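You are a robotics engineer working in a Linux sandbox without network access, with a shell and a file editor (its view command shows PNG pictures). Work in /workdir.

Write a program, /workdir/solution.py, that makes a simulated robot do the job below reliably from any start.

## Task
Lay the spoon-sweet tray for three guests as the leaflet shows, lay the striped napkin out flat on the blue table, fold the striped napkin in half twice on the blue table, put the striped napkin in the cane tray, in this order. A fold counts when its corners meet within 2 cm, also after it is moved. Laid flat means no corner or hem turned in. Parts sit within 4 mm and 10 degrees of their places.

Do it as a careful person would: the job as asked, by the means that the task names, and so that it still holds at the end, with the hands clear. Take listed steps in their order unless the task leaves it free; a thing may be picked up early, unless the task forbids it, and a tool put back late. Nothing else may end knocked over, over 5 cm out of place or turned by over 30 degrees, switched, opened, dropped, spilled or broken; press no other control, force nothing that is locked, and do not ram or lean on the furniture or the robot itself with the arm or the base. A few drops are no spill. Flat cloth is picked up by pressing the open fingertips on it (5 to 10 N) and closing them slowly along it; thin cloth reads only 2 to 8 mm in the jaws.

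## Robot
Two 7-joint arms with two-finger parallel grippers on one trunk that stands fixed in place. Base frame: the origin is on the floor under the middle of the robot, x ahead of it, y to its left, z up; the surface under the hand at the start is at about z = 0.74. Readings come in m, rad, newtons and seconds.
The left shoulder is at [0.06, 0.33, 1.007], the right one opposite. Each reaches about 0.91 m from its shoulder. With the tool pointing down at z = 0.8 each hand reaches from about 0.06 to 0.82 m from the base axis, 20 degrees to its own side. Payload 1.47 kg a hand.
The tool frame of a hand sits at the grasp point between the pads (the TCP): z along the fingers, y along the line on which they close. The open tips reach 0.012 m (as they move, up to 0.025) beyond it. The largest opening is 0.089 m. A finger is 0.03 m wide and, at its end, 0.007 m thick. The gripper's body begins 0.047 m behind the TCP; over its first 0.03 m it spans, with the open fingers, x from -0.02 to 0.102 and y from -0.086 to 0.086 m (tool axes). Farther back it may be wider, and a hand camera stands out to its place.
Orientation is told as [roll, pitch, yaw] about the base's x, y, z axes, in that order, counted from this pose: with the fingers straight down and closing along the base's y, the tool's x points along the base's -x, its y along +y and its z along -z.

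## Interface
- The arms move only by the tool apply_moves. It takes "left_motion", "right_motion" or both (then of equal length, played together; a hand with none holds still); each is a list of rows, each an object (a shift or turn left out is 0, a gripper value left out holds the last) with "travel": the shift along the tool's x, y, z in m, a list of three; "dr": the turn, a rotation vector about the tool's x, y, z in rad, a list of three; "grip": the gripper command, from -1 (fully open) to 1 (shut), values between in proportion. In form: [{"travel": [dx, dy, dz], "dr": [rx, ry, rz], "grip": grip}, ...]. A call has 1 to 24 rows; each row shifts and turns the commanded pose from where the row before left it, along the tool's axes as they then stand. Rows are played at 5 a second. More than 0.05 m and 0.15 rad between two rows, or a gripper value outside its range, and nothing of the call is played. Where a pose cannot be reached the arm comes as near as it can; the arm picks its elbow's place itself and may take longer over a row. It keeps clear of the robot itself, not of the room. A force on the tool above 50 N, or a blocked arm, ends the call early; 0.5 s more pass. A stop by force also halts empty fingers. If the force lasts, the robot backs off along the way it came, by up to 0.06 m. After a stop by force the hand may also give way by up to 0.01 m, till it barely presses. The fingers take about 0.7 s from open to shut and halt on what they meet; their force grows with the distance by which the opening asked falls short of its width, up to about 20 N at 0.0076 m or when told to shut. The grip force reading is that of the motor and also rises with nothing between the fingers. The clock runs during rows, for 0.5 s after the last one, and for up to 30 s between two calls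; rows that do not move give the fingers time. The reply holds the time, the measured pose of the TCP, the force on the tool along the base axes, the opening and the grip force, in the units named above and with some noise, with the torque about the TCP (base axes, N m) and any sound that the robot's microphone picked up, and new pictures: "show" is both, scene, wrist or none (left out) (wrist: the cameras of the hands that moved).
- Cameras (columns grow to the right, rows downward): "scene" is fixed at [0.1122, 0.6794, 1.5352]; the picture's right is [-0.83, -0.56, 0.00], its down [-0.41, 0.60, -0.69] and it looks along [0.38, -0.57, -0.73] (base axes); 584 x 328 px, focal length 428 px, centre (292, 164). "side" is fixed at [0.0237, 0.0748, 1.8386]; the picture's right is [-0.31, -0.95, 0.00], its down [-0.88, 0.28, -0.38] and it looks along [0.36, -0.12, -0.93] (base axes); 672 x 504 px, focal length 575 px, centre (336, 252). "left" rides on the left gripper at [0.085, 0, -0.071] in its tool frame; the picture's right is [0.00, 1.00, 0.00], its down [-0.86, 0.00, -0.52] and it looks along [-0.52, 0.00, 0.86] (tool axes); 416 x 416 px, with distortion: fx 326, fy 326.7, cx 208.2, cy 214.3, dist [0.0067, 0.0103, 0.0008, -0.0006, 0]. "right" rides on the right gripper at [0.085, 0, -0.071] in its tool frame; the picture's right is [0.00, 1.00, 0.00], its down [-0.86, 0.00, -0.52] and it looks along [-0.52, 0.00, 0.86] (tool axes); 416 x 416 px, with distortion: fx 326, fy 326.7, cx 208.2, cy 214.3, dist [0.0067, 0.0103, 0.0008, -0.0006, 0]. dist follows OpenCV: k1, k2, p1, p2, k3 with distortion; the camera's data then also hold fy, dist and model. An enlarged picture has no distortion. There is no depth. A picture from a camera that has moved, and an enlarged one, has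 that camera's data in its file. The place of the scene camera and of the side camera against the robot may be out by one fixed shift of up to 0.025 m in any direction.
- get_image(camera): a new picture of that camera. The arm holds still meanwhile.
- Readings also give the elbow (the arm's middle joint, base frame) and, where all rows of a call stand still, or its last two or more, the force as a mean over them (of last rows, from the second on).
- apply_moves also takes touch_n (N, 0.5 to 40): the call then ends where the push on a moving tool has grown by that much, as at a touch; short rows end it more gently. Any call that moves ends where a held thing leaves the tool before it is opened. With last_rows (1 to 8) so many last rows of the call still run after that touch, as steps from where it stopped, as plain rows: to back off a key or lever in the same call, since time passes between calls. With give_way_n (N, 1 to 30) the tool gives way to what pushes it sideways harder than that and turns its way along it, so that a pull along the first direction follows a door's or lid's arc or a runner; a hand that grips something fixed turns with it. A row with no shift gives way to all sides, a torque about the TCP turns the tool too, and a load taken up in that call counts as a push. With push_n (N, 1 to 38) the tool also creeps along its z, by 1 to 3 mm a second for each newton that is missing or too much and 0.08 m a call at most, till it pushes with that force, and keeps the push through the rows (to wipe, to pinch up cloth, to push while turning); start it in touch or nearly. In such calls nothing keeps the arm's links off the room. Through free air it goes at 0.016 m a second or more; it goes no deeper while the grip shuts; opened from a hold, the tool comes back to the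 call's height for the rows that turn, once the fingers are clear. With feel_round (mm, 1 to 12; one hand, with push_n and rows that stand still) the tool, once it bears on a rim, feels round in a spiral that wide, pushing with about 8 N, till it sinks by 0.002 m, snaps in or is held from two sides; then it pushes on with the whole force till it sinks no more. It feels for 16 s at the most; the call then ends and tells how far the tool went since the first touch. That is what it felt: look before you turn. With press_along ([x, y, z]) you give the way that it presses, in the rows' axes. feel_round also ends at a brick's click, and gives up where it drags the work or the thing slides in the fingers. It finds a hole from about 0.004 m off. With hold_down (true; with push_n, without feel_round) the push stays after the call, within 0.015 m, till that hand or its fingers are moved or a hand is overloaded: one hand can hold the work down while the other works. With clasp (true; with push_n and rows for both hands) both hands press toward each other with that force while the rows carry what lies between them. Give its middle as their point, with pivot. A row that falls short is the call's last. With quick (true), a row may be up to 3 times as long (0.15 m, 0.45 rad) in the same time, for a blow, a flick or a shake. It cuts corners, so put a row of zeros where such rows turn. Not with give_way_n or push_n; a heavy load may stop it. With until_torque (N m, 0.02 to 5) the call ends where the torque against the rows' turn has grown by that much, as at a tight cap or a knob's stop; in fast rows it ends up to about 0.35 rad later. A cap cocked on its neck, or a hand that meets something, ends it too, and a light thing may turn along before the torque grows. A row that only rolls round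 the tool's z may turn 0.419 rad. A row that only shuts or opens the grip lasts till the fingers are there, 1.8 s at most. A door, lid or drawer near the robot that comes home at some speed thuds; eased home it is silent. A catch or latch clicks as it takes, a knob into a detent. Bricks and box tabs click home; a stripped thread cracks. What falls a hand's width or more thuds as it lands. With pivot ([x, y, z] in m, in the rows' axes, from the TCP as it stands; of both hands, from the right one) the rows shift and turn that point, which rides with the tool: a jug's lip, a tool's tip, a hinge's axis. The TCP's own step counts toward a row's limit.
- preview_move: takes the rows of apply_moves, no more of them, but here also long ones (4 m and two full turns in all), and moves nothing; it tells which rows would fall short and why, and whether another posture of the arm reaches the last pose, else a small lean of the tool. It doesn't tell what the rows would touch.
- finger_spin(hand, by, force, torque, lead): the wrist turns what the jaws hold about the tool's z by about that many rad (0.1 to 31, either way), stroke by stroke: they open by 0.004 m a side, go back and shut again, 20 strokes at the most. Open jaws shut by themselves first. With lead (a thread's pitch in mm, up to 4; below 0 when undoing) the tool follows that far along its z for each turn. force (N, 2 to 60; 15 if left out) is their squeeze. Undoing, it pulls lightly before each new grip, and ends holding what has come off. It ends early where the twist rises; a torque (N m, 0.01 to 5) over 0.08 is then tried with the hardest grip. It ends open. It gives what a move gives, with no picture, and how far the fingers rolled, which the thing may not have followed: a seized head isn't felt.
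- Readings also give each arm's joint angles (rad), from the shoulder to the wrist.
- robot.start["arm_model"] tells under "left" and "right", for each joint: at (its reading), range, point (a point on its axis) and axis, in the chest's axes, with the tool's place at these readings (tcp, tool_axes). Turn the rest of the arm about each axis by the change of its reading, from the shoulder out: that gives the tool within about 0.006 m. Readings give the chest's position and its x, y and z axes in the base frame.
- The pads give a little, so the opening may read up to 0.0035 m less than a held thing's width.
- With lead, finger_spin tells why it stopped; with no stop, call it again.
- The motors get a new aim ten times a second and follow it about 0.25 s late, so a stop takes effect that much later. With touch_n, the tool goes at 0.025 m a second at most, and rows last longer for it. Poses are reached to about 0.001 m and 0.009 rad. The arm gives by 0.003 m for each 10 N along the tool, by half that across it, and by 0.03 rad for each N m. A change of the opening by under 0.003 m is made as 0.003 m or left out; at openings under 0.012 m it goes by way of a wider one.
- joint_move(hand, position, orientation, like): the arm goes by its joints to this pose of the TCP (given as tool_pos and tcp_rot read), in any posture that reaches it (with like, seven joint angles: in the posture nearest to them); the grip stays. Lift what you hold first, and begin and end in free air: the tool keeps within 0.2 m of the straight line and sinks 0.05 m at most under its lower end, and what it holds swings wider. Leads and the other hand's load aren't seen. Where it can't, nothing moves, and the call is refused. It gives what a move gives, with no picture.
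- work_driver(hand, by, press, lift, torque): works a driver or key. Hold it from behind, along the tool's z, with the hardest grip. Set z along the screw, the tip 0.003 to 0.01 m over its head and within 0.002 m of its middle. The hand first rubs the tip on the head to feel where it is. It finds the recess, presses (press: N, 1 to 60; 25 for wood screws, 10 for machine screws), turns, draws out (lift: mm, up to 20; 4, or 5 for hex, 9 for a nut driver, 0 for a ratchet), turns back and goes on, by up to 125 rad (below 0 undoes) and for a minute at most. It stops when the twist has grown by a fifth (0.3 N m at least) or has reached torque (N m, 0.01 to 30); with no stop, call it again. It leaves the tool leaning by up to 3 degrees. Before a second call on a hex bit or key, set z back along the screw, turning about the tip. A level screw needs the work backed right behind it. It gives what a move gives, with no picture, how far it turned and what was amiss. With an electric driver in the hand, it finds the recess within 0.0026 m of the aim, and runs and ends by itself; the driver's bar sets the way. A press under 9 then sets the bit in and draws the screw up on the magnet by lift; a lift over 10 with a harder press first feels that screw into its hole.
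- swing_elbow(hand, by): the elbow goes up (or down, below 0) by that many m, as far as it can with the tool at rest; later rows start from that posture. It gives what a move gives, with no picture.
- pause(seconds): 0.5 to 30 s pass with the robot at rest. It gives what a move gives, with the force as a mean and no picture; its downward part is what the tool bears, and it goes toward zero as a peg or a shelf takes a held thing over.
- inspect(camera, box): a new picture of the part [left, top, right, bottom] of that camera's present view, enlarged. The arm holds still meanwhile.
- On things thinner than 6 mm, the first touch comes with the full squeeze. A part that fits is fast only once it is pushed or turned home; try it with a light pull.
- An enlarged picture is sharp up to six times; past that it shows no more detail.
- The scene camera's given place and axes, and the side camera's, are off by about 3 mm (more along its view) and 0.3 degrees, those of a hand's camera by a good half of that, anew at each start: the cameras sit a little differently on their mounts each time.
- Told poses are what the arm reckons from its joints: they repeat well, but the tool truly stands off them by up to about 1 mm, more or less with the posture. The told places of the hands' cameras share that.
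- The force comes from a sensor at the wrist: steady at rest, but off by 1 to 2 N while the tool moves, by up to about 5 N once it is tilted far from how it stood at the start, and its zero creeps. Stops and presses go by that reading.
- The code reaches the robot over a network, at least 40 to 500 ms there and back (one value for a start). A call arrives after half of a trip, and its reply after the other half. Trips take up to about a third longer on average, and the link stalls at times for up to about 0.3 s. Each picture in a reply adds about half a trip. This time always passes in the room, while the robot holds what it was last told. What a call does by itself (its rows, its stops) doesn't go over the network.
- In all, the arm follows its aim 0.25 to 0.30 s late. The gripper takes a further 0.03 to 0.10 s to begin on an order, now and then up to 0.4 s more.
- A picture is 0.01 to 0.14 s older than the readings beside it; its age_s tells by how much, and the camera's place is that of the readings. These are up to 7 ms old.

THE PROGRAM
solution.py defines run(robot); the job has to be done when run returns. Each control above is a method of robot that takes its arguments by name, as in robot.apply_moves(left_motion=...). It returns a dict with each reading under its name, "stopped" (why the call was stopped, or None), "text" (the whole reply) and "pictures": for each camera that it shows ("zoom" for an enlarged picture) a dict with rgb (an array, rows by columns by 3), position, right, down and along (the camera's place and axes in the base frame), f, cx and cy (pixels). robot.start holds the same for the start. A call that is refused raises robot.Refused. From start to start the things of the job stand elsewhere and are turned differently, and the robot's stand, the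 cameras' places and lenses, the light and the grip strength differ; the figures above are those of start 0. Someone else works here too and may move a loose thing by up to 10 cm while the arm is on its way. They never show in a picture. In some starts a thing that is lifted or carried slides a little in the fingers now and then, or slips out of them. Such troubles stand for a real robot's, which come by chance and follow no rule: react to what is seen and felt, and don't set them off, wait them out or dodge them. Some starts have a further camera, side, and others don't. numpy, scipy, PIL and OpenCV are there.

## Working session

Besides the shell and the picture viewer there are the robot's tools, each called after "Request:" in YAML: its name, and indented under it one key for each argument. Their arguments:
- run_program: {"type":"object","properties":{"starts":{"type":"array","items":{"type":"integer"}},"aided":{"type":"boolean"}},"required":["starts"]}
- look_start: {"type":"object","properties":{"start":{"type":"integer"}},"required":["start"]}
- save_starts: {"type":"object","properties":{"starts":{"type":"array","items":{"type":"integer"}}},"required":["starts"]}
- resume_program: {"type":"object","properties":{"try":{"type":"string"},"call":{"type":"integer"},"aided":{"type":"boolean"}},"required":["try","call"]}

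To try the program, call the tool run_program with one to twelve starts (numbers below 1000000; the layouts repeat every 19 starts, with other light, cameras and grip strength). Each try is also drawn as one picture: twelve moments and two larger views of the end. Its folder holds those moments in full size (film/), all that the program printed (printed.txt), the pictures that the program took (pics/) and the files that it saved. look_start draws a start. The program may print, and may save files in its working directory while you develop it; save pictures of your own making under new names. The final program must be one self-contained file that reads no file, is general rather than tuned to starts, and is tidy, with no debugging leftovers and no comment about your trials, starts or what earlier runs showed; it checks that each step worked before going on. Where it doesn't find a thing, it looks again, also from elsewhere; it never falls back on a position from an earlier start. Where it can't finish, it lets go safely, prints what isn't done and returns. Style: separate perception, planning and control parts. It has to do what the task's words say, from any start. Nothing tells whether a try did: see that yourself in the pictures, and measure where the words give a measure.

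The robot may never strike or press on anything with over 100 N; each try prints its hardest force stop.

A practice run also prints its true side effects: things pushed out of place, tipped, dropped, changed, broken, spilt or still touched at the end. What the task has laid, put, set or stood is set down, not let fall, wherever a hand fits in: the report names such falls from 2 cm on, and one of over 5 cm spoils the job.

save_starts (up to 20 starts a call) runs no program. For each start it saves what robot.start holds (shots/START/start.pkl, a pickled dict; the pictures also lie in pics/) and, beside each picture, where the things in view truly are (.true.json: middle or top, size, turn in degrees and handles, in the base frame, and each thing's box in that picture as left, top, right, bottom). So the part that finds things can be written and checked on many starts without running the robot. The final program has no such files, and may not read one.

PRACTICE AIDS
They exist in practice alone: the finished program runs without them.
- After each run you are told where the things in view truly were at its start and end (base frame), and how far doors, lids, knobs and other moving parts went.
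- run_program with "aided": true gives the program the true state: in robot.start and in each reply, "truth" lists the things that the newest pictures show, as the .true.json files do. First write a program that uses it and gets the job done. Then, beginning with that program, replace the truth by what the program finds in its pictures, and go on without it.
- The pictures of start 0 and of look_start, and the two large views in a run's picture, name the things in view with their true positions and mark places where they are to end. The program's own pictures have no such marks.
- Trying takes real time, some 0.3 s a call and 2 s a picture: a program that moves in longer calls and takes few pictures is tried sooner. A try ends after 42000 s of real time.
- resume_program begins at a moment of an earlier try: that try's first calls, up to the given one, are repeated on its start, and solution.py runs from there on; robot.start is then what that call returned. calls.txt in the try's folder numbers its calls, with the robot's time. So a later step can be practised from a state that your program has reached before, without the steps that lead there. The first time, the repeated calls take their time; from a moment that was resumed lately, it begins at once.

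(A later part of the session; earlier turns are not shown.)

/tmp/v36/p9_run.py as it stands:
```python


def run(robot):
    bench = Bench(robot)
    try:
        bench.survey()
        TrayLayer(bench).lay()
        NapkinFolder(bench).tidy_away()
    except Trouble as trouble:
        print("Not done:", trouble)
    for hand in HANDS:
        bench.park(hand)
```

```bash
cd /workdir/dev; cat p3b_napkin.py; cat p9_run.py; cat xk.py xl.py; cat build.py
```

```text
FINGERTIP = patch(np.linspace(-0.014, 0.014, 15), np.linspace(0.0005, 0.0065, 4))
STOW_OPENING = 0.06
PRESS_OPENING = 0.07
WIPE_OPENINGS = np.linspace(0.01, 0.066, 12)
TIP_LENGTH = 0.025
LEAN = 0.5
SCOOP_YAW, SCOOP_LEAN, SCOOP_OPENING, OVERHANG = 0.45, 0.9, 0.085, 0.044
HALF_DIAGONAL = NAPKIN_SIDE / 4 * np.sqrt(2)
HANGING_DIAGONAL = 0.166


@dataclass
class Style:
    """A way to pinch: a light push well inside the edge takes the top layer alone, a firm one takes all.
    `cover` is the share of each fingertip that lies on the cloth; `turn` turns the jaws from across a hem to along it."""
    opening: float
    push: float
    cover: float = 1.0
    inset: float = 0.0
    turn: float = 0.0


PLAIN = Style(0.038, 6, 0.55)
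OTHER_STYLES = [Style(0.038, 3, inset=0.004), Style(0.038, 4, 0.5, turn=np.pi / 2), PLAIN,
                Style(0.044, 3, inset=0.025), Style(0.05, 7, inset=0.012)]
FOLD_STYLES = [Style(0.037, 7, inset=0.008), Style(0.044, 8, inset=0.008)]
CLAMP_OPENING, WIDER_TO_SPREAD = 0.064, 0.016
FOUR_LAYERS = (0.00235, 0.006)


def plan_site(table, solids):
    """Where the napkin can lie flat with room round it and in reach of both hands."""
    ground, grid = Grid((0.05, -0.75), (0.95, 0.55), 0.002), Grid((0.3, -0.5), (0.7, 0.3), 0.004)
    free = 0.01 - table.gap(ground.xy)
    for solid in solids:
        free = np.minimum(free, solid.gap(ground.xy) - 0.2 * np.clip(solid.lift + solid.kind.height - 0.04, 0, 0.12))
    steps, best = np.linspace(-0.5, 0.5, 14) * NAPKIN_SIDE, None
    for yaw in np.arange(-0.4, 0.7, 0.05):
        site = Thing(NAPKIN, np.zeros(2), yaw)
        room = ground.read(free, grid.xy[:, :, None] + site.outward(patch(steps, steps))).min(-1)
        reach = np.ones(grid.shape)
        for hand, end in itertools.product(HANDS, (-1, 1)):
            out = np.linalg.norm(grid.xy + site.outward((end * 0.13, SIDE[hand] * 0.12)) - SHOULDER[hand][:2], axis=-1)
            reach = np.minimum(reach, np.minimum(0.70 - out, out - 0.24))
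        merit = np.minimum(room, 0.03) + 0.05 * room + 0.2 * np.minimum(reach, 0.1) + np.minimum(reach, 0.02) - 0.02 * abs(yaw)
        cell = np.unravel_index(merit.argmax(), grid.shape)
        if best is None or merit[cell] > best[0]:
            best = merit[cell], Thing(NAPKIN, grid.xy[cell], yaw)
    return best[1]


def overview_pose(hand, spot, distance, turn=0.0):
    """A pose that looks straight down on a spot, or at a slant where that is out of reach."""
    yaw = bearing(spot - SHOULDER[hand][:2]) + np.pi + turn
    poses = [viewing_pose(lifted(spot, 0), distance, yaw, slant, 0.1) for slant in (0.1, 0.0, 0.2, -0.1, 0.3, -0.2, -0.35)]
    return max(poses, key=lambda pose: min(reach_margin(hand, pose), 0.02))


def plan_pivot(site, solids):
    """The spot near the site where the napkin has room to turn round."""
    spots = site.xy + patch(*[np.arange(-0.08, 0.081, 0.004)] * 2)
    room = np.min([solid.gap(spots) for solid in solids], 0) - NAPKIN_SIDE / np.sqrt(2)
    return spots[(np.minimum(room, 0.012) - 0.1 * np.linalg.norm(spots - site.xy, axis=1)).argmax()]


def folding_place(site):
    """Where the napkin is to lie between its folds: near its site, and well before the right shoulder."""
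    return np.array([site.xy[0] - 0.02, np.clip(site.xy[1], -0.24, -0.17)])


def near_edge(table, y):
    """The point of the table's near edge at a y."""
    track = patch(np.arange(0, 0.7, 0.001), y)
    return track[np.argmax(table.gap(track) < 0)]


def has_drop(table):
    """Whether cloth can hang down between the table and the robot's stand."""
    return near_edge(table, -0.2)[0] > STAND_FRONT + 0.055


def scooping_place(table):
    """The point of the table's edge, beside the robot's stand, where a finger can get under the folded napkin."""
    return near_edge(table, STAND_END - 0.08)


def way_out(table):
    """The places, one after the other, by which the folded napkin's middle gets past the right shoulder
    until its open corner juts out over the table's edge."""
    edge = scooping_place(table)
    x = max(edge[0] + 0.075, 0.32)
    return [np.array([x + 0.01, -0.27]), np.array([x, -0.42]), edge + (HALF_DIAGONAL + 0.004 - OVERHANG) * heading(SCOOP_YAW)]


def plan_shift(basket, site, pivot, table, solids):
    """The shortest way to slide the cane tray well clear of where the napkin is to lie, to turn, and to go out by."""
    shifts = [length * heading(angle) for length in np.arange(0, 0.45, 0.01) for angle in np.arange(-2.4, 0.8, 0.1)]
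    stops = way_out(table)
    lane = np.vstack(np.linspace(stops[:-1], stops[1:], 6))

    def room(shift):
        halfway, end = (Thing(BASKET, basket.xy + part * shift, basket.yaw) for part in (0.5, 1.0))
        edge = np.vstack([halfway.corners(), end.corners()])
        return min(site.gap(end.corners()).min() - 0.07, end.gap(pivot) - NAPKIN_SIDE / np.sqrt(2) - 0.02,
                   end.gap(lane).min() - HALF_DIAGONAL - 0.02, 2 * (0.03 - table.gap(edge).max()),
                   0.66 - dist(end.xy, SHOULDER["right"][:2]), *(solid.gap(edge).min() - 0.01 for solid in solids), 0.0)

    return max(shifts, key=room)


def rim_grasp(basket, shift, solids, stripes):
    """The pose with the jaws astride a wall of the cane tray that is best in reach before and after a shift,
    and clear of the napkin if that lies inside."""
    def merit(pose):
        ends = [pose, pose.moved(shift)]
        return (min(*(reach_margin("right", end) for end in ends), 0.04) - 0.03 * abs(unit(pose.xy - basket.xy) @ turn2(np.pi / 2) @ unit(shift))
                + min(clearance(ends, hand_points(0.03), solids).min(), 0.02) + (min(stripes.gap(pose.xy), 0.03) if stripes else 0))

    return max((Pose(lifted(basket.xy + 0.092 * heading(wall), 0.037), wall + turn)
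                for wall in basket.yaw + np.arange(4) * np.pi / 2 for turn in (-np.pi / 2, np.pi / 2)), key=merit)


def fingertips_at(hand, xy, height, yaw, lean):
    """The pose with the shut fingertips at a point, leaning along the arm as far as its reach asks for."""
    out, best = unit(xy - SHOULDER[hand][:2]), None
    for extra in sorted(np.linspace(-0.7, 0.7, 15), key=abs) if height > 0.03 else (0.0,):
        pose = Pose([0, 0, 0], yaw, lean + extra * out)
        pose = pose.at(lifted(xy, height) - TIP_LENGTH * pose.R[:, 2])
        margin = reach_margin(hand, pose)
        if best is None or margin > best[0]:
            best = margin, pose
        if margin > 0.008:
            break
    return best[1]


@dataclass
class Line:
    """The level line between the hands' fingertips. Its yaw is the way ahead, with the left hand on the left;
    `tilt` leans the fingers that way, and `splay` toward each other. A line without span is one hand's place."""
    middle: np.ndarray
    yaw: float
    span: float
    height: float = 0.0
    tilt: float = 0.0
    splay: float = 0.0

    @staticmethod
    def between(left, right):
        return Line((left + right) / 2, bearing(left - right) - np.pi / 2, dist(left, right))

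    def end(self, hand):
        return self.middle + SIDE[hand] * self.span / 2 * heading(self.yaw + np.pi / 2)

    def moved(self, ahead, height, tilt=0.0):
        return replace(self, middle=self.middle + ahead * heading(self.yaw), height=height, tilt=tilt)

    def lean(self, hand):
        return turn2(self.yaw) @ (self.tilt, -SIDE[hand] * self.splay)

    def pose(self, hand, turn):
        return fingertips_at(hand, self.end(hand), self.height, self.yaw + turn, self.lean(hand))


def hoist(first, last):
    """Lines that lead from the table up to where the cloth hangs, rising before they go across."""
    return [replace(first, middle=first.middle + (last.middle - first.middle) * t ** 1.5, yaw=first.yaw + (last.yaw - first.yaw) * t ** 1.5,
                    height=first.height + (last.height - first.height) * np.sin(t * np.pi / 2), tilt=last.tilt * t ** 1.5)
            for t in np.linspace(0, 1, 7)[1:]]


def touching_down(last, way, length, run, dip=0.008):
    """The two lines between which hanging cloth first touches the table, while it is already on its way."""
    lower = last.moved(-way * (length - dip + run - 0.007), length - dip)
    return [lower.moved(-way * 2.3 * (dip + 0.014), length + 0.014), lower]


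def drape(last, way, length, run, dip=0.008):
    """Lines along which cloth of a length, hanging from the hands, is drawn onto the table in the way ahead (1)
    or back (-1), and is drawn on by `run` to straighten it."""
    return touching_down(last, way, length, run, dip) + [
        last.moved(-way * 0.035, 0.035, last.tilt), last.moved(0, last.height + 0.012, last.tilt), last]


def over_edge(table, last, length, aside=0.0):
    """Lines along which cloth of a length is lowered beyond the table's near edge and drawn up over it.
    Its hem then never meets the table end on, and what was bent under is pulled straight.
    Where only a slot is left between the table and the robot's stand, the hem is dipped into that."""
    yaw = last.yaw + wrap(table.yaw - last.yaw, np.pi / 2)
    track = last.middle - np.outer(np.arange(0, 0.6, 0.002), heading((yaw + last.yaw) / 2 + aside))
    edge, radius = replace(last, middle=track[np.argmax(table.gap(track) > 0)], yaw=yaw), length - 0.035
    if has_drop(table):
        entry, steps = edge, ((-0.025, 0.02), (-0.025, -0.035))
    else:
        entry = replace(edge, middle=np.array([STAND_FRONT + 0.009, last.span / 2 - 0.14]))
        steps = ((-0.036, 0.025), (-0.021, -0.008), (-0.001, -0.03), (0.035, -0.04))
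    return [*(entry.moved(ahead, length + up, -LEAN) for ahead, up in steps),
            *(edge.moved(radius * np.sin(angle), radius * np.cos(angle), -LEAN) for angle in (0.4, 0.9)),
            last.moved(-0.035, 0.035, last.tilt), last.moved(0, last.height + 0.012, last.tilt), last]


def room_along(lines, solids):
    """The least distance from the solids of cloth that hangs or trails from a row of lines."""
    across = np.array([np.linspace(line.end("left"), line.end("right"), 10) for line in lines])
    return min(solid.gap(np.linspace(across[:-1], across[1:], 8)).min() for solid in solids)


def room_to_land(lines, solids):
    """The room that cloth has on the last stretch of its way, and before that, where it may brush the fork block."""
    return min(room_along(lines[-5:], solids), room_along(lines, [solid for solid in solids if solid.kind is not BLOCK]) + 0.025)


@dataclass
class Pinch:
    """Where open jaws press on the cloth, and how the hand moves while they shut."""
    xy: np.ndarray
    closing: np.ndarray
    style: Style
    shift: np.ndarray = (0.0, 0.0)
    lean: np.ndarray = (0.0, 0.0)

    def pose(self, hand):
        return fingertips_at(hand, self.xy, 0.0, bearing(self.closing) + np.pi / 2, np.array(self.lean))

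    def shift_to_open(self, hand, pose, wider):
        """How the hand moves from a pose while the jaws open again, wider than they were at first."""
        return -turn2(pose.yaw - self.pose(hand).yaw) @ self.shift * (1 + wider / self.style.opening)


def pinch_near(cloth, xy, closing, style):
    """The spot nearest to a point at which both open fingertips lie on the cloth."""
    spots = xy + patch(*[np.arange(-0.07, 0.07, 0.0015)] * 2)
    axes = np.array([turn2(np.pi / 2) @ closing, closing])
    tips = [spots[:, None] + side * (FINGERTIP + (0, style.opening / 2)) @ axes for side in (-1, 1)]
    covered = np.min([(cloth.grid.read(cloth.inside, tip) > style.inset).mean(1) for tip in tips], 0)
    return spots[(np.linalg.norm(spots - xy, axis=1) + np.maximum(style.cover - covered, 0)).argmin()]


@dataclass
class Carry:
    """Cloth is pinched, taken up along some lines and laid down along others; `turns` are the tools' yaws on a line."""
    pinches: dict
    turns: dict
    up: list
    down: list
    margin: float

    def start_pose(self, hand):
        return self.pinches[hand].pose(hand)

    def poses(self, lines):
        return {hand: [line.pose(hand, turn) for line in lines] for hand, turn in self.turns.items()}


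def plan_carry(pinches, first, up, down, solids):
    """Turns each tool the way round that leaves the most room to its joints, to the things about and to the other arm."""
    options, best = {hand: [] for hand in pinches}, None
    for (hand, pinch), sign in itertools.product(pinches.items(), (1, -1)):
        pinch = replace(pinch, closing=sign * pinch.closing)
        turn = bearing(pinch.closing) + np.pi / 2 - first.yaw
        poses = [pinch.pose(hand)] + [line.pose(hand, turn) for line in up + down]
        twists = np.array([arm_posture(hand, pose)[2] for pose in poses])
        swept = poses[:1] + [a.mix(b, t) for a, b in zip(poses, poses[1:]) for t in np.arange(1, 0, -0.03 / max(dist(a.p, b.p), 0.03))]
        swept.append(poses[0].moved(pinch.shift))
        opened = poses[-1].moved(pinch.shift_to_open(hand, poses[-1], WIDER_TO_SPREAD))
        margin = min(*(reach_margin(hand, pose) for pose in poses), 2 - np.abs(np.diff(twists)).max(initial=0),
                     clearance(swept, hand_points(pinch.style.opening), solids).min() + 0.005,
                     clearance([opened], hand_points(pinch.style.opening + WIDER_TO_SPREAD), solids)[0] + 0.003)
        options[hand].append((pinch, turn, poses, margin, np.abs(twists - np.pi).max()))
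    for choice in itertools.product(*options.values()):
        chosen, turns, tracks, margins, twists = zip(*choice)
        apart = [arms_apart(dict(zip(pinches, poses))) - 0.004 for poses in zip(*tracks) if len(poses) == 2]
        margin = min([*margins, *apart])
        merit = min(margin, 0.015) - 0.001 * sum(twists)
        if best is None or merit > best[0]:
            best = merit, Carry(dict(zip(pinches, chosen)), dict(zip(pinches, turns)), up, down, margin)
    return best[1]


def plan_tug(cloth, tip, style, hanging, site, solids):
    """One hand draws a tip of the napkin across its site: low over the table, or with a length of it hanging."""
    across = turn2(np.pi / 2) @ tip.outward
    pinch, carries = Pinch(pinch_near(cloth, tip.xy, across, replace(style, cover=style.cover ** 2)), across, style), []
    first = Line(pinch.xy, bearing(tip.outward), 0.0)
    for swing, radius in itertools.product((1.1, 1.4, 0.7, 1.8, 0.0, -0.7, -1.4, -1.8, 2.4, -2.4), (0.14, 0.1)):
        last = Line(site.xy + radius * heading(first.yaw + swing), first.yaw + (1 if hanging else 0.6) * swing, 0.0, 0.006)
        down = drape(last, 1, hanging, 0.0) if hanging else [replace(last, height=0.025), last]
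        up = hoist(first, down[0]) if hanging else [replace(first, height=0.025)]
        carries.append(plan_carry({"right": pinch}, first, up, down, solids))
        if carries[-1].margin > 0.008:
            break
    return max(carries, key=lambda carry: carry.margin)


def hem_pinches(cloth, hem, style):
    """Pinches that plough up the ends of a hem, the line that the hands then hold,
    the way ahead (1) or back (-1) that leads out of the napkin, and how much of it will hang."""
< truncated lines 300-328 >
...""
    hand: str
    poses: list
    margin: float


def plan_wipe(flaw, solids):
    """As the jaws open, one finger keeps pressing on its spot and the other skims outward over a flaw."""
    anchor, wipes = lifted(flaw.xy - max(0.073, 2 * flaw.depth + 0.025) * flaw.outward, 0.001), []
    for hand, side in itertools.product(HANDS[::-1], (1, -1)):
        poses = []
        for opening in WIPE_OPENINGS:
            lean = flaw.outward * np.arcsin(0.0016 / (opening + 0.007))
            pose = Pose([0, 0, 0], bearing(side * flaw.outward) - np.pi / 2, lean)
            poses.append(pose.at(anchor - pose.R @ (0.0, -side * (opening / 2 + 0.007), tip_length(opening))))
        margin = min(*(room_alone(hand, pose.moved(up=up)) for pose in poses[::len(poses) - 1] for up in (0.0, 0.05)),
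                     *(clearance([pose], hand_points(opening), solids)[0] for pose, opening in zip(poses, WIPE_OPENINGS)))
        wipes.append(Stroke(hand, poses, margin))
    return max(wipes, key=lambda wipe: min(wipe.margin, 0.01))


def plan_sliding(stops, table, solids):
    """Open jaws press on the napkin's middle and take it through stops, each a place and the turn up to there."""
    strokes = []
    for hand, yaw in itertools.product(HANDS[::-1], np.arange(8) * np.pi / 4):
        poses = [Pose(lifted(xy, tip_length(PRESS_OPENING)), yaw + turned) for xy, turned in stops]
        twists = np.array([arm_posture(hand, pose)[2] for pose in poses])
        fingertips = poses[-1].xy + np.vstack([side * (FINGERTIP + (0, PRESS_OPENING / 2)) for side in (-1, 1)]) @ turn2(poses[-1].yaw).T
        strokes.append(Stroke(hand, poses, min(*(room_alone(hand, pose) for pose in poses), 2 - np.abs(np.diff(twists)).max(),
                                               clearance(poses, hand_points(PRESS_OPENING), solids).min(),
                                               0.005 - table.gap(fingertips).max())))
    return max(strokes, key=lambda stroke: min(stroke.margin, 0.02))


def turning_at(xy, turn):
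    """Stops that turn the napkin on the spot."""
    return [(xy, turn * part) for part in np.linspace(0, 1, 8)]


def edge_merit(cloth, a, b):
    """How likely two tips are the ends of one of the napkin's hems."""
    length, ahead = dist(a.xy, b.xy), turn2(np.pi / 2) @ unit(b.xy - a.xy)
    across = (cloth.outline - a.xy) @ ahead
    beyond = min(across.max(), -across.min())
    if length < 0.12:
        return -np.inf
    return (sum(tip.likeness + 0.5 * min(tip.turn, 1.4) for tip in (a, b)) - 25 * beyond
            - (20 if cloth.share > 0.8 else 6) * max(NAPKIN_SIDE - 0.005 - length, 0) - 30 * max(length - NAPKIN_SIDE - 0.012, 0))


def choose_spreading(cloth, shunned, style, site, table, solids):
    """The carry by the likeliest hem that both hands reach, rather one that ends at none of the shunned spots,
    and the turn of the napkin that would bring a much better hem to the front."""
    def merit(pair):
        return edge_merit(cloth, *pair) - 0.3 * sum(dist(tip.xy, spot) < 0.07 for spot in shunned for tip in pair)

    pairs = sorted((pair for pair in itertools.permutations(cloth.tips(), 2) if merit(pair) > -0.5), key=merit, reverse=True)
    if not pairs:
        return None, 0.0
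    best = Line.between(*(tip.xy for tip in pairs[0]))
    turn = wrap(site.yaw - best.yaw - np.pi * ((cloth.centre - best.middle) @ heading(best.yaw) < 0)) if cloth.share > 0.7 else 0.0
    for left, right in pairs:
        if abs(wrap(Line.between(left.xy, right.xy).yaw - site.yaw)) < 2.1:
            carry = plan_spreading(cloth, left, right, style, site, table, solids)
            note('EDGE', left, right, merit((left, right)), carry.margin, 'best', merit(pairs[0]))
            if carry.margin > -0.002:
                return carry, turn * (merit(pairs[0]) > merit((left, right)) + 0.25)
    return None, turn


def plan_flip(cloth, flaw, site, solids):
    """Both hands let the napkin hang by a hem far from a flaw, lay its lower part down on its face,
    and the rest back over that."""
    corners, carries = cloth.corners(), []
    hems = [Line.between(corners[k], corners[k - step]) for k in range(4) for step in (1, 3)]
    for hem, shift in itertools.product(hems, patch((0.0, -0.04, 0.04), (0.02, -0.01))):
        if dist(hem.middle, flaw.xy) > 0.22 and abs(wrap(hem.yaw - site.yaw)) < 2.2:
            pinches, first, way, hanging = hem_pinches(cloth, replace(hem, span=hem.span - 0.008), PLAIN)
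            middle, upper = Line(site.outward(shift), first.yaw + wrap(site.yaw - first.yaw), first.span), hanging - 0.17
            turning = middle.moved(-way * 0.115, upper + 0.004)
            down = touching_down(turning.moved(-way * upper, 0), -way, hanging, 0.04) + [
                turning, middle.moved(-way * 0.03, 0.03), middle.moved(0, 0.018), middle.moved(0, 0.008)]
            carries.append(plan_carry(pinches, first, hoist(first, down[0]), down, solids))
            if carries[-1].margin > 0.006:
                break
    return max(carries, key=lambda carry: carry.margin, default=None)


def fold_pinches(line, style):
    return {hand: Pinch(line.end(hand), heading(line.yaw), style, lean=line.lean(hand)) for hand in HANDS}


def held_line(line, style):
    """The stretch of a middle line that the fingertips hold; over a short one the hands lean apart."""
    return replace(line, span=line.span - 2 * style.inset, splay=0.06 * (line.span < 0.75 * NAPKIN_SIDE))


def middle_lines(cloth):
    """The lines that the napkin can be folded along, each both ways round, with the length of the halves."""
    corners = cloth.frame()
    middles = (corners + np.roll(corners, -1, 0)) / 2
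    lines = [(Line.between(middles[k], middles[k - 2]), dist(middles[k - 1], middles[k - 3]) / 2) for k in range(4)]
    return [(line, length) for line, length in lines if line.span < 2.4 * length]


def plan_fold(cloth, folds, site, table, solids):
    """Both hands pinch up the ends of the middle line that faces the robot best, let the halves hang together,
    and draw them onto the table: over its edge where there is room for that."""
    style, best = FOLD_STYLES[folds], None
    line, length = min(middle_lines(cloth), key=lambda option: abs(wrap(option[0].yaw - 0.2)))
    first, hanging = held_line(line, style), length - style.opening / 2
    options = itertools.product((True, False), (0.0, 0.25, 0.5), patch(np.arange(-0.09, 0.07, 0.03), np.arange(-0.06, 0.1, 0.03)))
    for by_edge, yaw, shift in sorted(options, key=lambda option: (not option[0], 2 * option[1] + 10 * np.linalg.norm(option[2]))):
        middle = Line(folding_place(site) + shift, first.yaw + wrap(yaw - first.yaw), first.span - 0.003, splay=first.splay)
        half = Thing(Kind("napkin", (length / 2, first.span / 2 + style.inset), 0.0, 0.0), middle.middle, middle.yaw)
        last = middle.moved(hanging - length / 2, 0.008, -LEAN)
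        down = over_edge(table, last, hanging) if by_edge else drape(last, 1, hanging, 0.02)
        raised = replace(first, height=hanging + 0.055)
        up = [raised, *hoist(raised, replace(down[0], height=raised.height))[1::2]]
        margin = min(-table.gap(half.corners()).max() - 0.01, room_to_land(up[1:] + down, solids) - 0.015,
                     *(solid.gap(half.corners()).min() - 0.01 for solid in solids))
        if best and margin <= best.margin:
            continue
        carry = plan_carry(fold_pinches(first, style), first, up, down, solids)
        carry.margin = min(carry.margin, margin)
        if best is None or carry.margin > best.margin:
            best = carry
        if best.margin > 0.003:
            break
    return best


def plan_ridge(carry, bound, loose, deeper):
    """The pose in which one hand props up its end of a middle line, and the other hand's pose astride
    the far end of the ridge that this raises."""
    start, end = carry.pinches[bound], carry.pinches[loose]
    way = unit(end.xy - start.xy)
    return (replace(start, lean=0.4 * way).pose(bound).moved(up=0.045 + 1.5 * deeper),
            replace(end, xy=end.xy - 0.012 * way, lean=-0.12 * way).pose(loose).moved(up=0.026 - deeper))


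def scoop_pose(point, yaw, lean, opening=0.0):
    """The pose with the jaws one over the other, the lower fingertip at a point, and the fingers leaning the way of `yaw`."""
    pose = Pose([0, 0, 0], yaw + np.pi / 2, lean * heading(yaw))
    return pose.at(point - pose.R @ (0.0, opening / 2, tip_length(opening)))


def plan_scoop(edge):
    """The way of the lower fingertip: down outside of a corner that juts out over a point of the table's edge,
    in under it, and up with it."""
    return [lifted(edge - out * heading(SCOOP_YAW), height) for out, height in
            ((0.066, 0.07), (0.066, -0.045), (0.015, -0.045), (0.018, -0.012), (0.012, 0.006))]


def plan_hoisting(grip, length):
    """Poses that lift a length of cloth by its corner without drawing it over the table's edge."""
    ahead = np.append(heading(SCOOP_YAW), 0.0)
    return [scoop_pose(grip + length * ((1 - np.cos(angle)) * ahead + (np.sin(angle) + 0.1 * angle ** 2) * UP),
                       SCOOP_YAW, SCOOP_LEAN * (1 - angle / 2)) for angle in np.linspace(0.3, 1.5, 5)]


def plan_stowing(length, basket, solids):
    """The napkin, hanging by its open corner, is laid on a corner of the cane tray's rim and drawn in along the diagonal."""
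    strokes = []
    for yaw in basket.yaw + (np.arange(4) + 0.5) * np.pi / 2:
        ahead = np.append(heading(yaw), 0.0)
        rim, middle = lifted(basket.xy, basket.kind.height) + 0.126 * ahead, lifted(basket.xy, 0.0)
        poses = [scoop_pose(rim + 0.012 * ahead + (length + up) * UP, yaw, 0.2) for up in (0.025, -0.012)]
        poses += [scoop_pose(rim + (length - 0.012) * (np.cos(angle) * UP - np.sin(angle) * ahead), yaw, 0.2 + 0.4 * angle)
                  for angle in (0.4, 0.8, 1.2)]
        poses += [scoop_pose(middle - (length - HALF_DIAGONAL - short) * ahead + height * UP, yaw, 0.75)
                  for short, height in ((0.018, 0.04), (0.004, 0.02))]
        twists = np.array([arm_posture("right", pose)[2] for pose in poses])
        strokes.append(Stroke("right", poses, min(*(room_alone("right", pose) for pose in poses), 2 - np.abs(np.diff(twists)).max(),
                                                  clearance(poses, hand_points(0.0), solids).min())))
    return max(strokes, key=lambda stroke: min(stroke.margin, 0.03) - 0.003 * abs(wrap(stroke.poses[0].yaw - np.pi / 2 - SCOOP_YAW)))


def plan_fetching(stripes, basket, site, solids):
    """One hand lifts the napkin out of the cane tray by any part, and draws it onto its site."""
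    xy = basket.outward(np.clip(basket.inward(stripes.xy), -0.04, 0.04))
    first = Line(xy, bearing(site.xy - xy), 0.0)
    down = drape(Line(site.xy + 0.08 * heading(first.yaw), first.yaw, 0.0, 0.006), 1, 0.18, 0.0)
    pinch = Pinch(xy, heading(basket.yaw), Style(0.05, 10))
    return plan_carry({"right": pinch}, first, [replace(first, height=0.25)], down, [solid for solid in solids if solid is not basket])


def run(robot):
    bench, steps = Bench(robot), ["the tray is not laid", "the napkin is not laid flat, folded and stowed"]
    try:
        bench.survey()
        TrayLayer(bench).lay()
        steps.pop(0)
        NapkinFolder(bench).tidy_away()
    except (Trouble, robot.Refused) as trouble:
        print(f"Not done: {', and '.join(steps)} ({trouble}).")
    finally:
        bench.stand_down()
LIMIT = 58 * 60
TRAY_TOO = True
_view = NapkinFolder.view
def _timed_view(self):
    if _time.time() - _T0 > LIMIT: raise Trouble('time')
    return _view(self)
NapkinFolder.view = _timed_view
_lay = NapkinFolder.lay_in_basket
def _lay2(self):
    _lay(self); self.find_basket(); show(self, 'laid')
NapkinFolder.lay_in_basket = _lay2
def run(robot):
    OPT.update(rounds=90, again=True)
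    B = Bench(robot); B.survey()
    if TRAY_TOO:
        try: TrayLayer(B).lay()
        except Trouble as t: note('TROUBLE', t)
    note('TRAY DONE', robot.n, 'edge', near_edge(B.scene.table, -0.2)); robot.tag = 'cloth'
    try: NapkinFolder(B).tidy_away()
    except Trouble as t: note('TROUBLE', t)
    for hand in HANDS: B.park(hand)
def restore(robot, name):
    import os, pickle
    B = Bench(robot); B.arms.rest(); f = '/workdir/dev/state_%s.pk' % name
    if os.path.exists(f):
        st = pickle.load(open(f, 'rb')); B.scene.napkin = st.pop('napkin')
        for k, v in st.items():
            kind = {'table': None, 'tray': TRAY, 'block': BLOCK, 'basket': BASKET, 'leaflet': LEAFLET}[k]
            setattr(B.scene, k, Thing(kind or Kind('table', v[2], 0, 0), v[0], v[1]))
    else:
        B.survey(); pickle.dump(dict({k: (t.xy, t.yaw, t.kind.half) for k in ('table', 'tray', 'block', 'basket', 'leaflet') for t in [getattr(B.scene, k)]}, napkin=B.scene.napkin), open(f, 'wb'))
    return B
def corners(robot): return np.array([t for t in robot.truth if t['name'] == 'striped napkin'][0]['own_corners'])
def _truth(self, tag):
    r = self.arms.robot; A = self.arms
    tips = np.array([A.pose(h).p + TIP_LENGTH * A.pose(h).R[:, 2] for h in HANDS])
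    r.get_image(camera='right')
    t = [t for t in r.truth or [] if t['name'] == 'striped napkin']
    note('STAGE', tag, r.n, str(dict(tips=np.round(tips, 4).tolist(), C=t[0]['own_corners'] if t else None, w=[A.opening(h) for h in HANDS])))
def show(F, tag):
    r = F.arms.robot; r.get_image(camera='right'); p = F.arms.pose('right')
    t = [t for t in r.truth or [] if t['name'] == 'striped napkin']
    if not t: return note('SNAP', tag, r.n, 'unseen')
    C = np.array(t[0]['own_corners']); w = F.arms.opening('right'); D = (C - p.p) @ p.R - (0, w / 2, tip_length(w))
    note('SNAP', tag, r.n, '|'.join('%4.0f %4.0f %4.0f' % tuple(-1000 * d[::-1]) for d in D), 'E%.0f' % (1000 * max(dist(u, v) for u in C for v in C)), 'w%.1f' % (1000 * w))
_trace, _fold0, _wuf = NapkinFolder.trace, NapkinFolder.fold, NapkinFolder.work_upper_finger
def _fold(self, cloth, folds):
    self.folding = True
    try: _fold0(self, cloth, folds)
    finally: self.folding = False
def _tr(self, carry, lines, speed=0.15):
    if getattr(self, 'folding', 0):
        note('LANDING', {7: "edge", 9: "slot"}.get(len(carry.down), 'table'))
        _trace(self, carry, carry.up, speed); _truth(self, 'H')
        if 0: pass
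        else: _trace(self, carry, carry.down, speed)
    else: _trace(self, carry, lines, speed)
def _w(self, opening, rows):
    _wuf(self, opening, rows)
    if not opening: show(self, 'shut')
NapkinFolder.fold, NapkinFolder.trace, NapkinFolder.work_upper_finger = _fold, _tr, _w
import sys,glob,re
args=sys.argv[1:]
src=''.join(open(f).read() for f in sorted(glob.glob('/workdir/dev/p[0-9]*.py'),key=lambda f:f.replace('_','0')))
if 'final' in args:
    src=re.sub(r'(?m)^\s*note\(.*\)\n','',src)
else:
    for a in args: src+='\n'+open(a).read()
    src+=open('/workdir/dev/debug.py').read()
open('/workdir/solution.py','w').write(src)
compile(src,'solution.py','exec')
```

```bash
cd /workdir/dev; sed -n 296,332p p3b_napkin.py; cat p2b_napkin.py
```

```text
def hem_pinches(cloth, hem, style):
    """Pinches that plough up the ends of a hem, the line that the hands then hold,
    the way ahead (1) or back (-1) that leads out of the napkin, and how much of it will hang."""
    way, pinches = -np.sign((cloth.centre - hem.middle) @ heading(hem.yaw)), {}
    for hand in HANDS:
        inward = -way * heading(hem.yaw + way * SIDE[hand] * style.turn)
        pinches[hand] = Pinch(pinch_near(cloth, hem.end(hand), inward, style), inward, style, inward * style.opening / 2)
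    first = Line.between(*(pinches[hand].xy + pinches[hand].shift for hand in HANDS))
    return pinches, first, way, NAPKIN_SIDE - style.opening * np.cos(style.turn) - style.inset - 0.005


def plan_spreading(cloth, left, right, style, site, table, solids):
    """Both hands take two tips, let the napkin hang from them, and draw it onto its site:
    over the table's edge if they hold its far side."""
    (pinches, first, way, hanging), carries = hem_pinches(cloth, Line.between(left.xy, right.xy), style), []
    last = Line(site.outward((way * (hanging - NAPKIN_SIDE / 2), 0)), first.yaw + wrap(site.yaw - first.yaw), first.span, 0.004)
    landings = [over_edge(table, last, hanging, aside) for aside in (0.0, -0.2, 0.2) if way > 0]
    landings += [drape(replace(last, middle=last.middle + aside * heading(last.yaw + np.pi / 2)), way, hanging, run)
                 for run, aside in ((0.04, 0.0), (0.02, 0.0), (0.0, 0.0), (0.0, 0.025))]
    for down in landings:
        widest = [replace(line, span=NAPKIN_SIDE + 0.006) for line in down]
        carries.append(plan_carry(pinches, first, hoist(first, down[0]), widest, solids))
        if down[0].tilt:
            carries[-1].margin = min(carries[-1].margin, room_to_land(widest, solids))
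        if carries[-1].margin > (0.002 if down[0].tilt else 0.008):
            break
    return max(carries, key=lambda carry: carry.margin)


@dataclass
class Stroke:
    """The poses through which one hand goes while its fingertips press on the napkin."""
    hand: str
    poses: list
    margin: float



NAPKIN_SIDE = 0.27
NAPKIN = Kind("napkin", (NAPKIN_SIDE / 2, NAPKIN_SIDE / 2), 0.0, 0.002, period=np.pi / 2)
SHORTEST_SIDES = np.array([(0.264, 0.264), (0.122, 0.255), (0.12, 0.12)])
LONGEST_SIDES = np.array([(0.29, 0.29), (0.15, 0.292), (0.152, 0.158)])
DEEPEST_FLAWS = (0.0068, 0.016, 0.016)
STRIPE_FROM_HEM = {True: 0.0445, False: 0.032}
REDNESS = np.array([1.0, -1.0, 0.0])


def is_cloth(colour):
    return colour @ WARMTH > 0.3


@dataclass
class Tip:
    """A place where the napkin's outline juts out: the way it points, the angle that the outline turns by,
    and how much it looks like one of the napkin's own corners."""
    xy: np.ndarray
    outward: np.ndarray
    turn: float
    likeness: float


@dataclass
class Flaw:
    """A place on the napkin's proper outline, and how far inside of it the cloth ends."""
    xy: np.ndarray
    outward: np.ndarray
    depth: float


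class Cloth:
    """The napkin as views from above show it: the patch of warm colour on the table that has the most red in it."""

    def __init__(self, views, grid, scene):
        self.grid, self.view = grid, views[0]
        in_picture = colour_field(views, grid, 0.001, lambda colour: 1) > 0
        views = [view.without(scene.solids()) for view in views]
        warm = colour_field(views, grid, 0.001, is_cloth) * (scene.table.gap(grid.xy) < -0.002)
        self.red = colour_field(views, grid, 0.001, lambda colour: np.clip((colour @ REDNESS - 0.5) / 0.4, 0, 1))
        labels, count = ndimage.label(ndimage.binary_opening(warm > 0.5, iterations=2))
        reds = ndimage.sum_labels(self.red, labels, np.arange(1, count + 2))
        self.mask = ndimage.binary_fill_holes(labels == reds.argmax() + 1)
        self.share = self.mask.sum() * (grid.cell / NAPKIN_SIDE) ** 2
        self.found = self.share > 0.08
        self.whole = self.found and in_picture[ndimage.binary_dilation(self.mask, iterations=3)].all()
        self.inside = (ndimage.distance_transform_edt(self.mask) - ndimage.distance_transform_edt(~self.mask)) * grid.cell
        if self.found:
            self.centre = grid.xy[self.mask].mean(0)
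            self.outline = grid.xy[self.mask & ~ndimage.binary_erosion(self.mask)]

    def box(self):
        return box_round(self.outline)

    def corners(self):
        """The outline's four outermost points, counterclockwise."""
        ways = heading(self.box().yaw + (np.arange(4) + 0.5) * np.pi / 2)
        return self.outline[(self.outline @ ways).argmax(0)]

    def tips(self):
        """The places that stay outermost over a wide range of directions, counterclockwise."""
        ways = heading(np.arange(120) * np.pi / 60)
        outermost, tips = self.outline[(self.outline @ ways).argmax(0)], []
        close = np.linalg.norm(outermost[:, None] - outermost, axis=-1) < 0.008
        while close.sum(1).max() >= 8:
            group = close[close.sum(1).argmax()].copy()
            outward = unit(ways[:, group].sum(1))
            xy = self.outline[(self.outline @ outward).argmax()]
            tips.append(Tip(xy, outward, group.sum() * np.pi / 60, self.corner_likeness(xy)))
            close[group] = close[:, group] = False
        return sorted(tips, key=lambda tip: bearing(tip.outward))

    def corner_likeness(self, xy):
        """How well two hems at a right angle, with the first stripe at its proper distance, fit at a point."""
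        spots = xy + patch((-0.002, 0, 0.002), (-0.002, 0, 0.002))
        angles, short, best = np.arange(0, 2 * np.pi, 0.06), np.linspace(0.003, 0.024, 6), 0.0
        cloth, red = self.mask.astype(np.float32), self.red
        for red_hem, mirror in itertools.product((True, False), (1, -1)):
            stripe = STRIPE_FROM_HEM[red_hem]
            long = np.linspace(0.003, stripe + 0.005, 10)
            tests = [(1 - cloth, patch(short - 0.004, (-0.003, -0.007))), (1 - cloth, patch((-0.003, -0.007), long - 0.004)),
                     (cloth, patch(short, 0.002)), (cloth, patch(0.002, long)),
                     (cloth - red, patch(short[:4], np.linspace(0.008, stripe - 0.01, 4))),
                     (red, patch(short[:4], (stripe - 0.003, stripe + 0.003))),
                     (0.3 + 0.7 * red if red_hem else 1 - red, patch(short, 0.0015))]
            axes = np.stack([heading(angles).T, mirror * heading(angles + np.pi / 2).T], 1)
            shares = [self.grid.read(layer, spots[:, None, None] + points @ axes).mean(-1) for layer, points in tests]
            best = max(best, np.prod(shares, 0).max())
        return best

    def frame(self):
        """The points where straight lines along the four sides meet."""
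        corners, lines = self.corners(), []
        for a, b in zip(corners, np.roll(corners, -1, 0)):
            along, across = ((self.outline - a) @ turn2(bearing(b - a))).T
            on_side = (np.abs(along - dist(a, b) / 2) < 0.43 * dist(a, b) + 0.002) & (np.abs(across) < 0.05)
            along, across = np.append(along[on_side], (0, 1e-3 + dist(a, b))), np.append(across[on_side], (0, 0))
            slope, offset = 0.0, np.median(across)
            for _ in range(6):
                slope, offset = np.polyfit(along, across, 1, w=1 / np.hypot(1, (across - slope * along - offset) / 0.002))
            normal = turn2(bearing(b - a)) @ (-slope, 1)
            lines.append((*normal, normal @ a + offset))
        pairs = [np.array([lines[k - 1], lines[k]]) for k in range(4)]
        return np.array([np.linalg.lstsq(pair[:, :2], pair[:, 2], rcond=None)[0] for pair in pairs])

    def flaw(self):
        """The place where the napkin falls shortest of its frame."""
        frame = self.frame()
        spots = np.vstack(np.linspace(frame, np.roll(frame, 1, 0), 40))
        worst = spots[self.grid.read(self.inside, spots).argmin()]
        ranges = np.linalg.norm(self.outline - worst, axis=1)
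        near = self.outline[ranges < 1.15 * ranges.min() + 1e-4].mean(0)
        return Flaw(worst, unit(unit(worst - near) + unit(worst - self.centre)), -self.grid.read(self.inside, worst))

    def diagonal(self, about):
        """The way of the diagonal that runs nearest to a given way."""
        return about + wrap(self.box().yaw + np.pi / 4 - about, np.pi / 2)

    def has_size(self, folds, slack=0.0):
        """Whether the sides are as long as those of the napkin folded so many times."""
        framed, outer = (np.sort(np.linalg.norm(four - np.roll(four, 1, 0), axis=1)) for four in (self.frame(), self.corners()))
        return ((framed > SHORTEST_SIDES[folds].repeat(2) - slack).all()
                and (np.maximum(framed, outer) < LONGEST_SIDES[folds].repeat(2) + slack).all())

    def lies_folded(self, folds, slack=0.0):
        """Whether the outline is that of the napkin folded so many times, with no corner or hem turned in."""
        return self.has_size(folds, slack) and self.flaw().depth < DEEPEST_FLAWS[folds] + slack

    def same_as(self, other):
        return other is not None and np.abs(other.grid.read(other.inside, self.outline)).mean() < 0.004

    def agrees_with(self, view, scene):
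        """Whether a closer view still shows the napkin's edge where it was."""
        colour, seen = view.without(scene.solids()).sample(lifted(self.grid.xy, 0.001))
        band = seen & (np.abs(np.abs(self.inside) - 0.012) < 0.005) & (scene.table.gap(self.grid.xy) < -0.005)
        return band.sum() < 300 or (is_cloth(colour) == self.mask)[band].mean() > (0.85 if self.share > 0.9 else 0.72)


def edge_error(view, table, near):
    """How much farther out than it is thought to be a view shows the table's edge round a point of it."""
    grid = Grid.around(near, 0.16, 0.001)
    top = ndimage.binary_opening(colour_field([view], grid, 0.0, is_table) > 0.5, iterations=2)
    gap = table.gap(grid.xy)
    outermost = np.where(top & (gap < 0.015), gap, -1.0).max(0)
    found = outermost[(outermost > -0.012) & (table.gap(grid.xy[-1]) < -0.02)]
    return float(np.median(found)) if len(found) > 30 else 0.0


def stripes_in(view, scene):
    """The smallest rectangle round the napkin's stripes near the cane tray, or None if none lie in that tray."""
    grid = Grid.around(scene.basket.xy, 0.16, 0.001)
    view = view.without([solid for solid in scene.solids() if solid is not scene.basket])
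    red = grid.xy[ndimage.binary_opening(colour_field([view], grid, 0.01, lambda colour: colour @ REDNESS > 1.0) > 0.5, iterations=2)]
    if (scene.basket.gap(red) < -0.01).sum() > 200:
        return box_round(red)


def lies_stowed(stripes, basket):
    return (stripes is not None and basket.gap(stripes.corners()).max() < 0.0
            and 0.028 < min(stripes.kind.half) and abs(max(stripes.kind.half) - NAPKIN_SIDE / 4) < 0.011)
```

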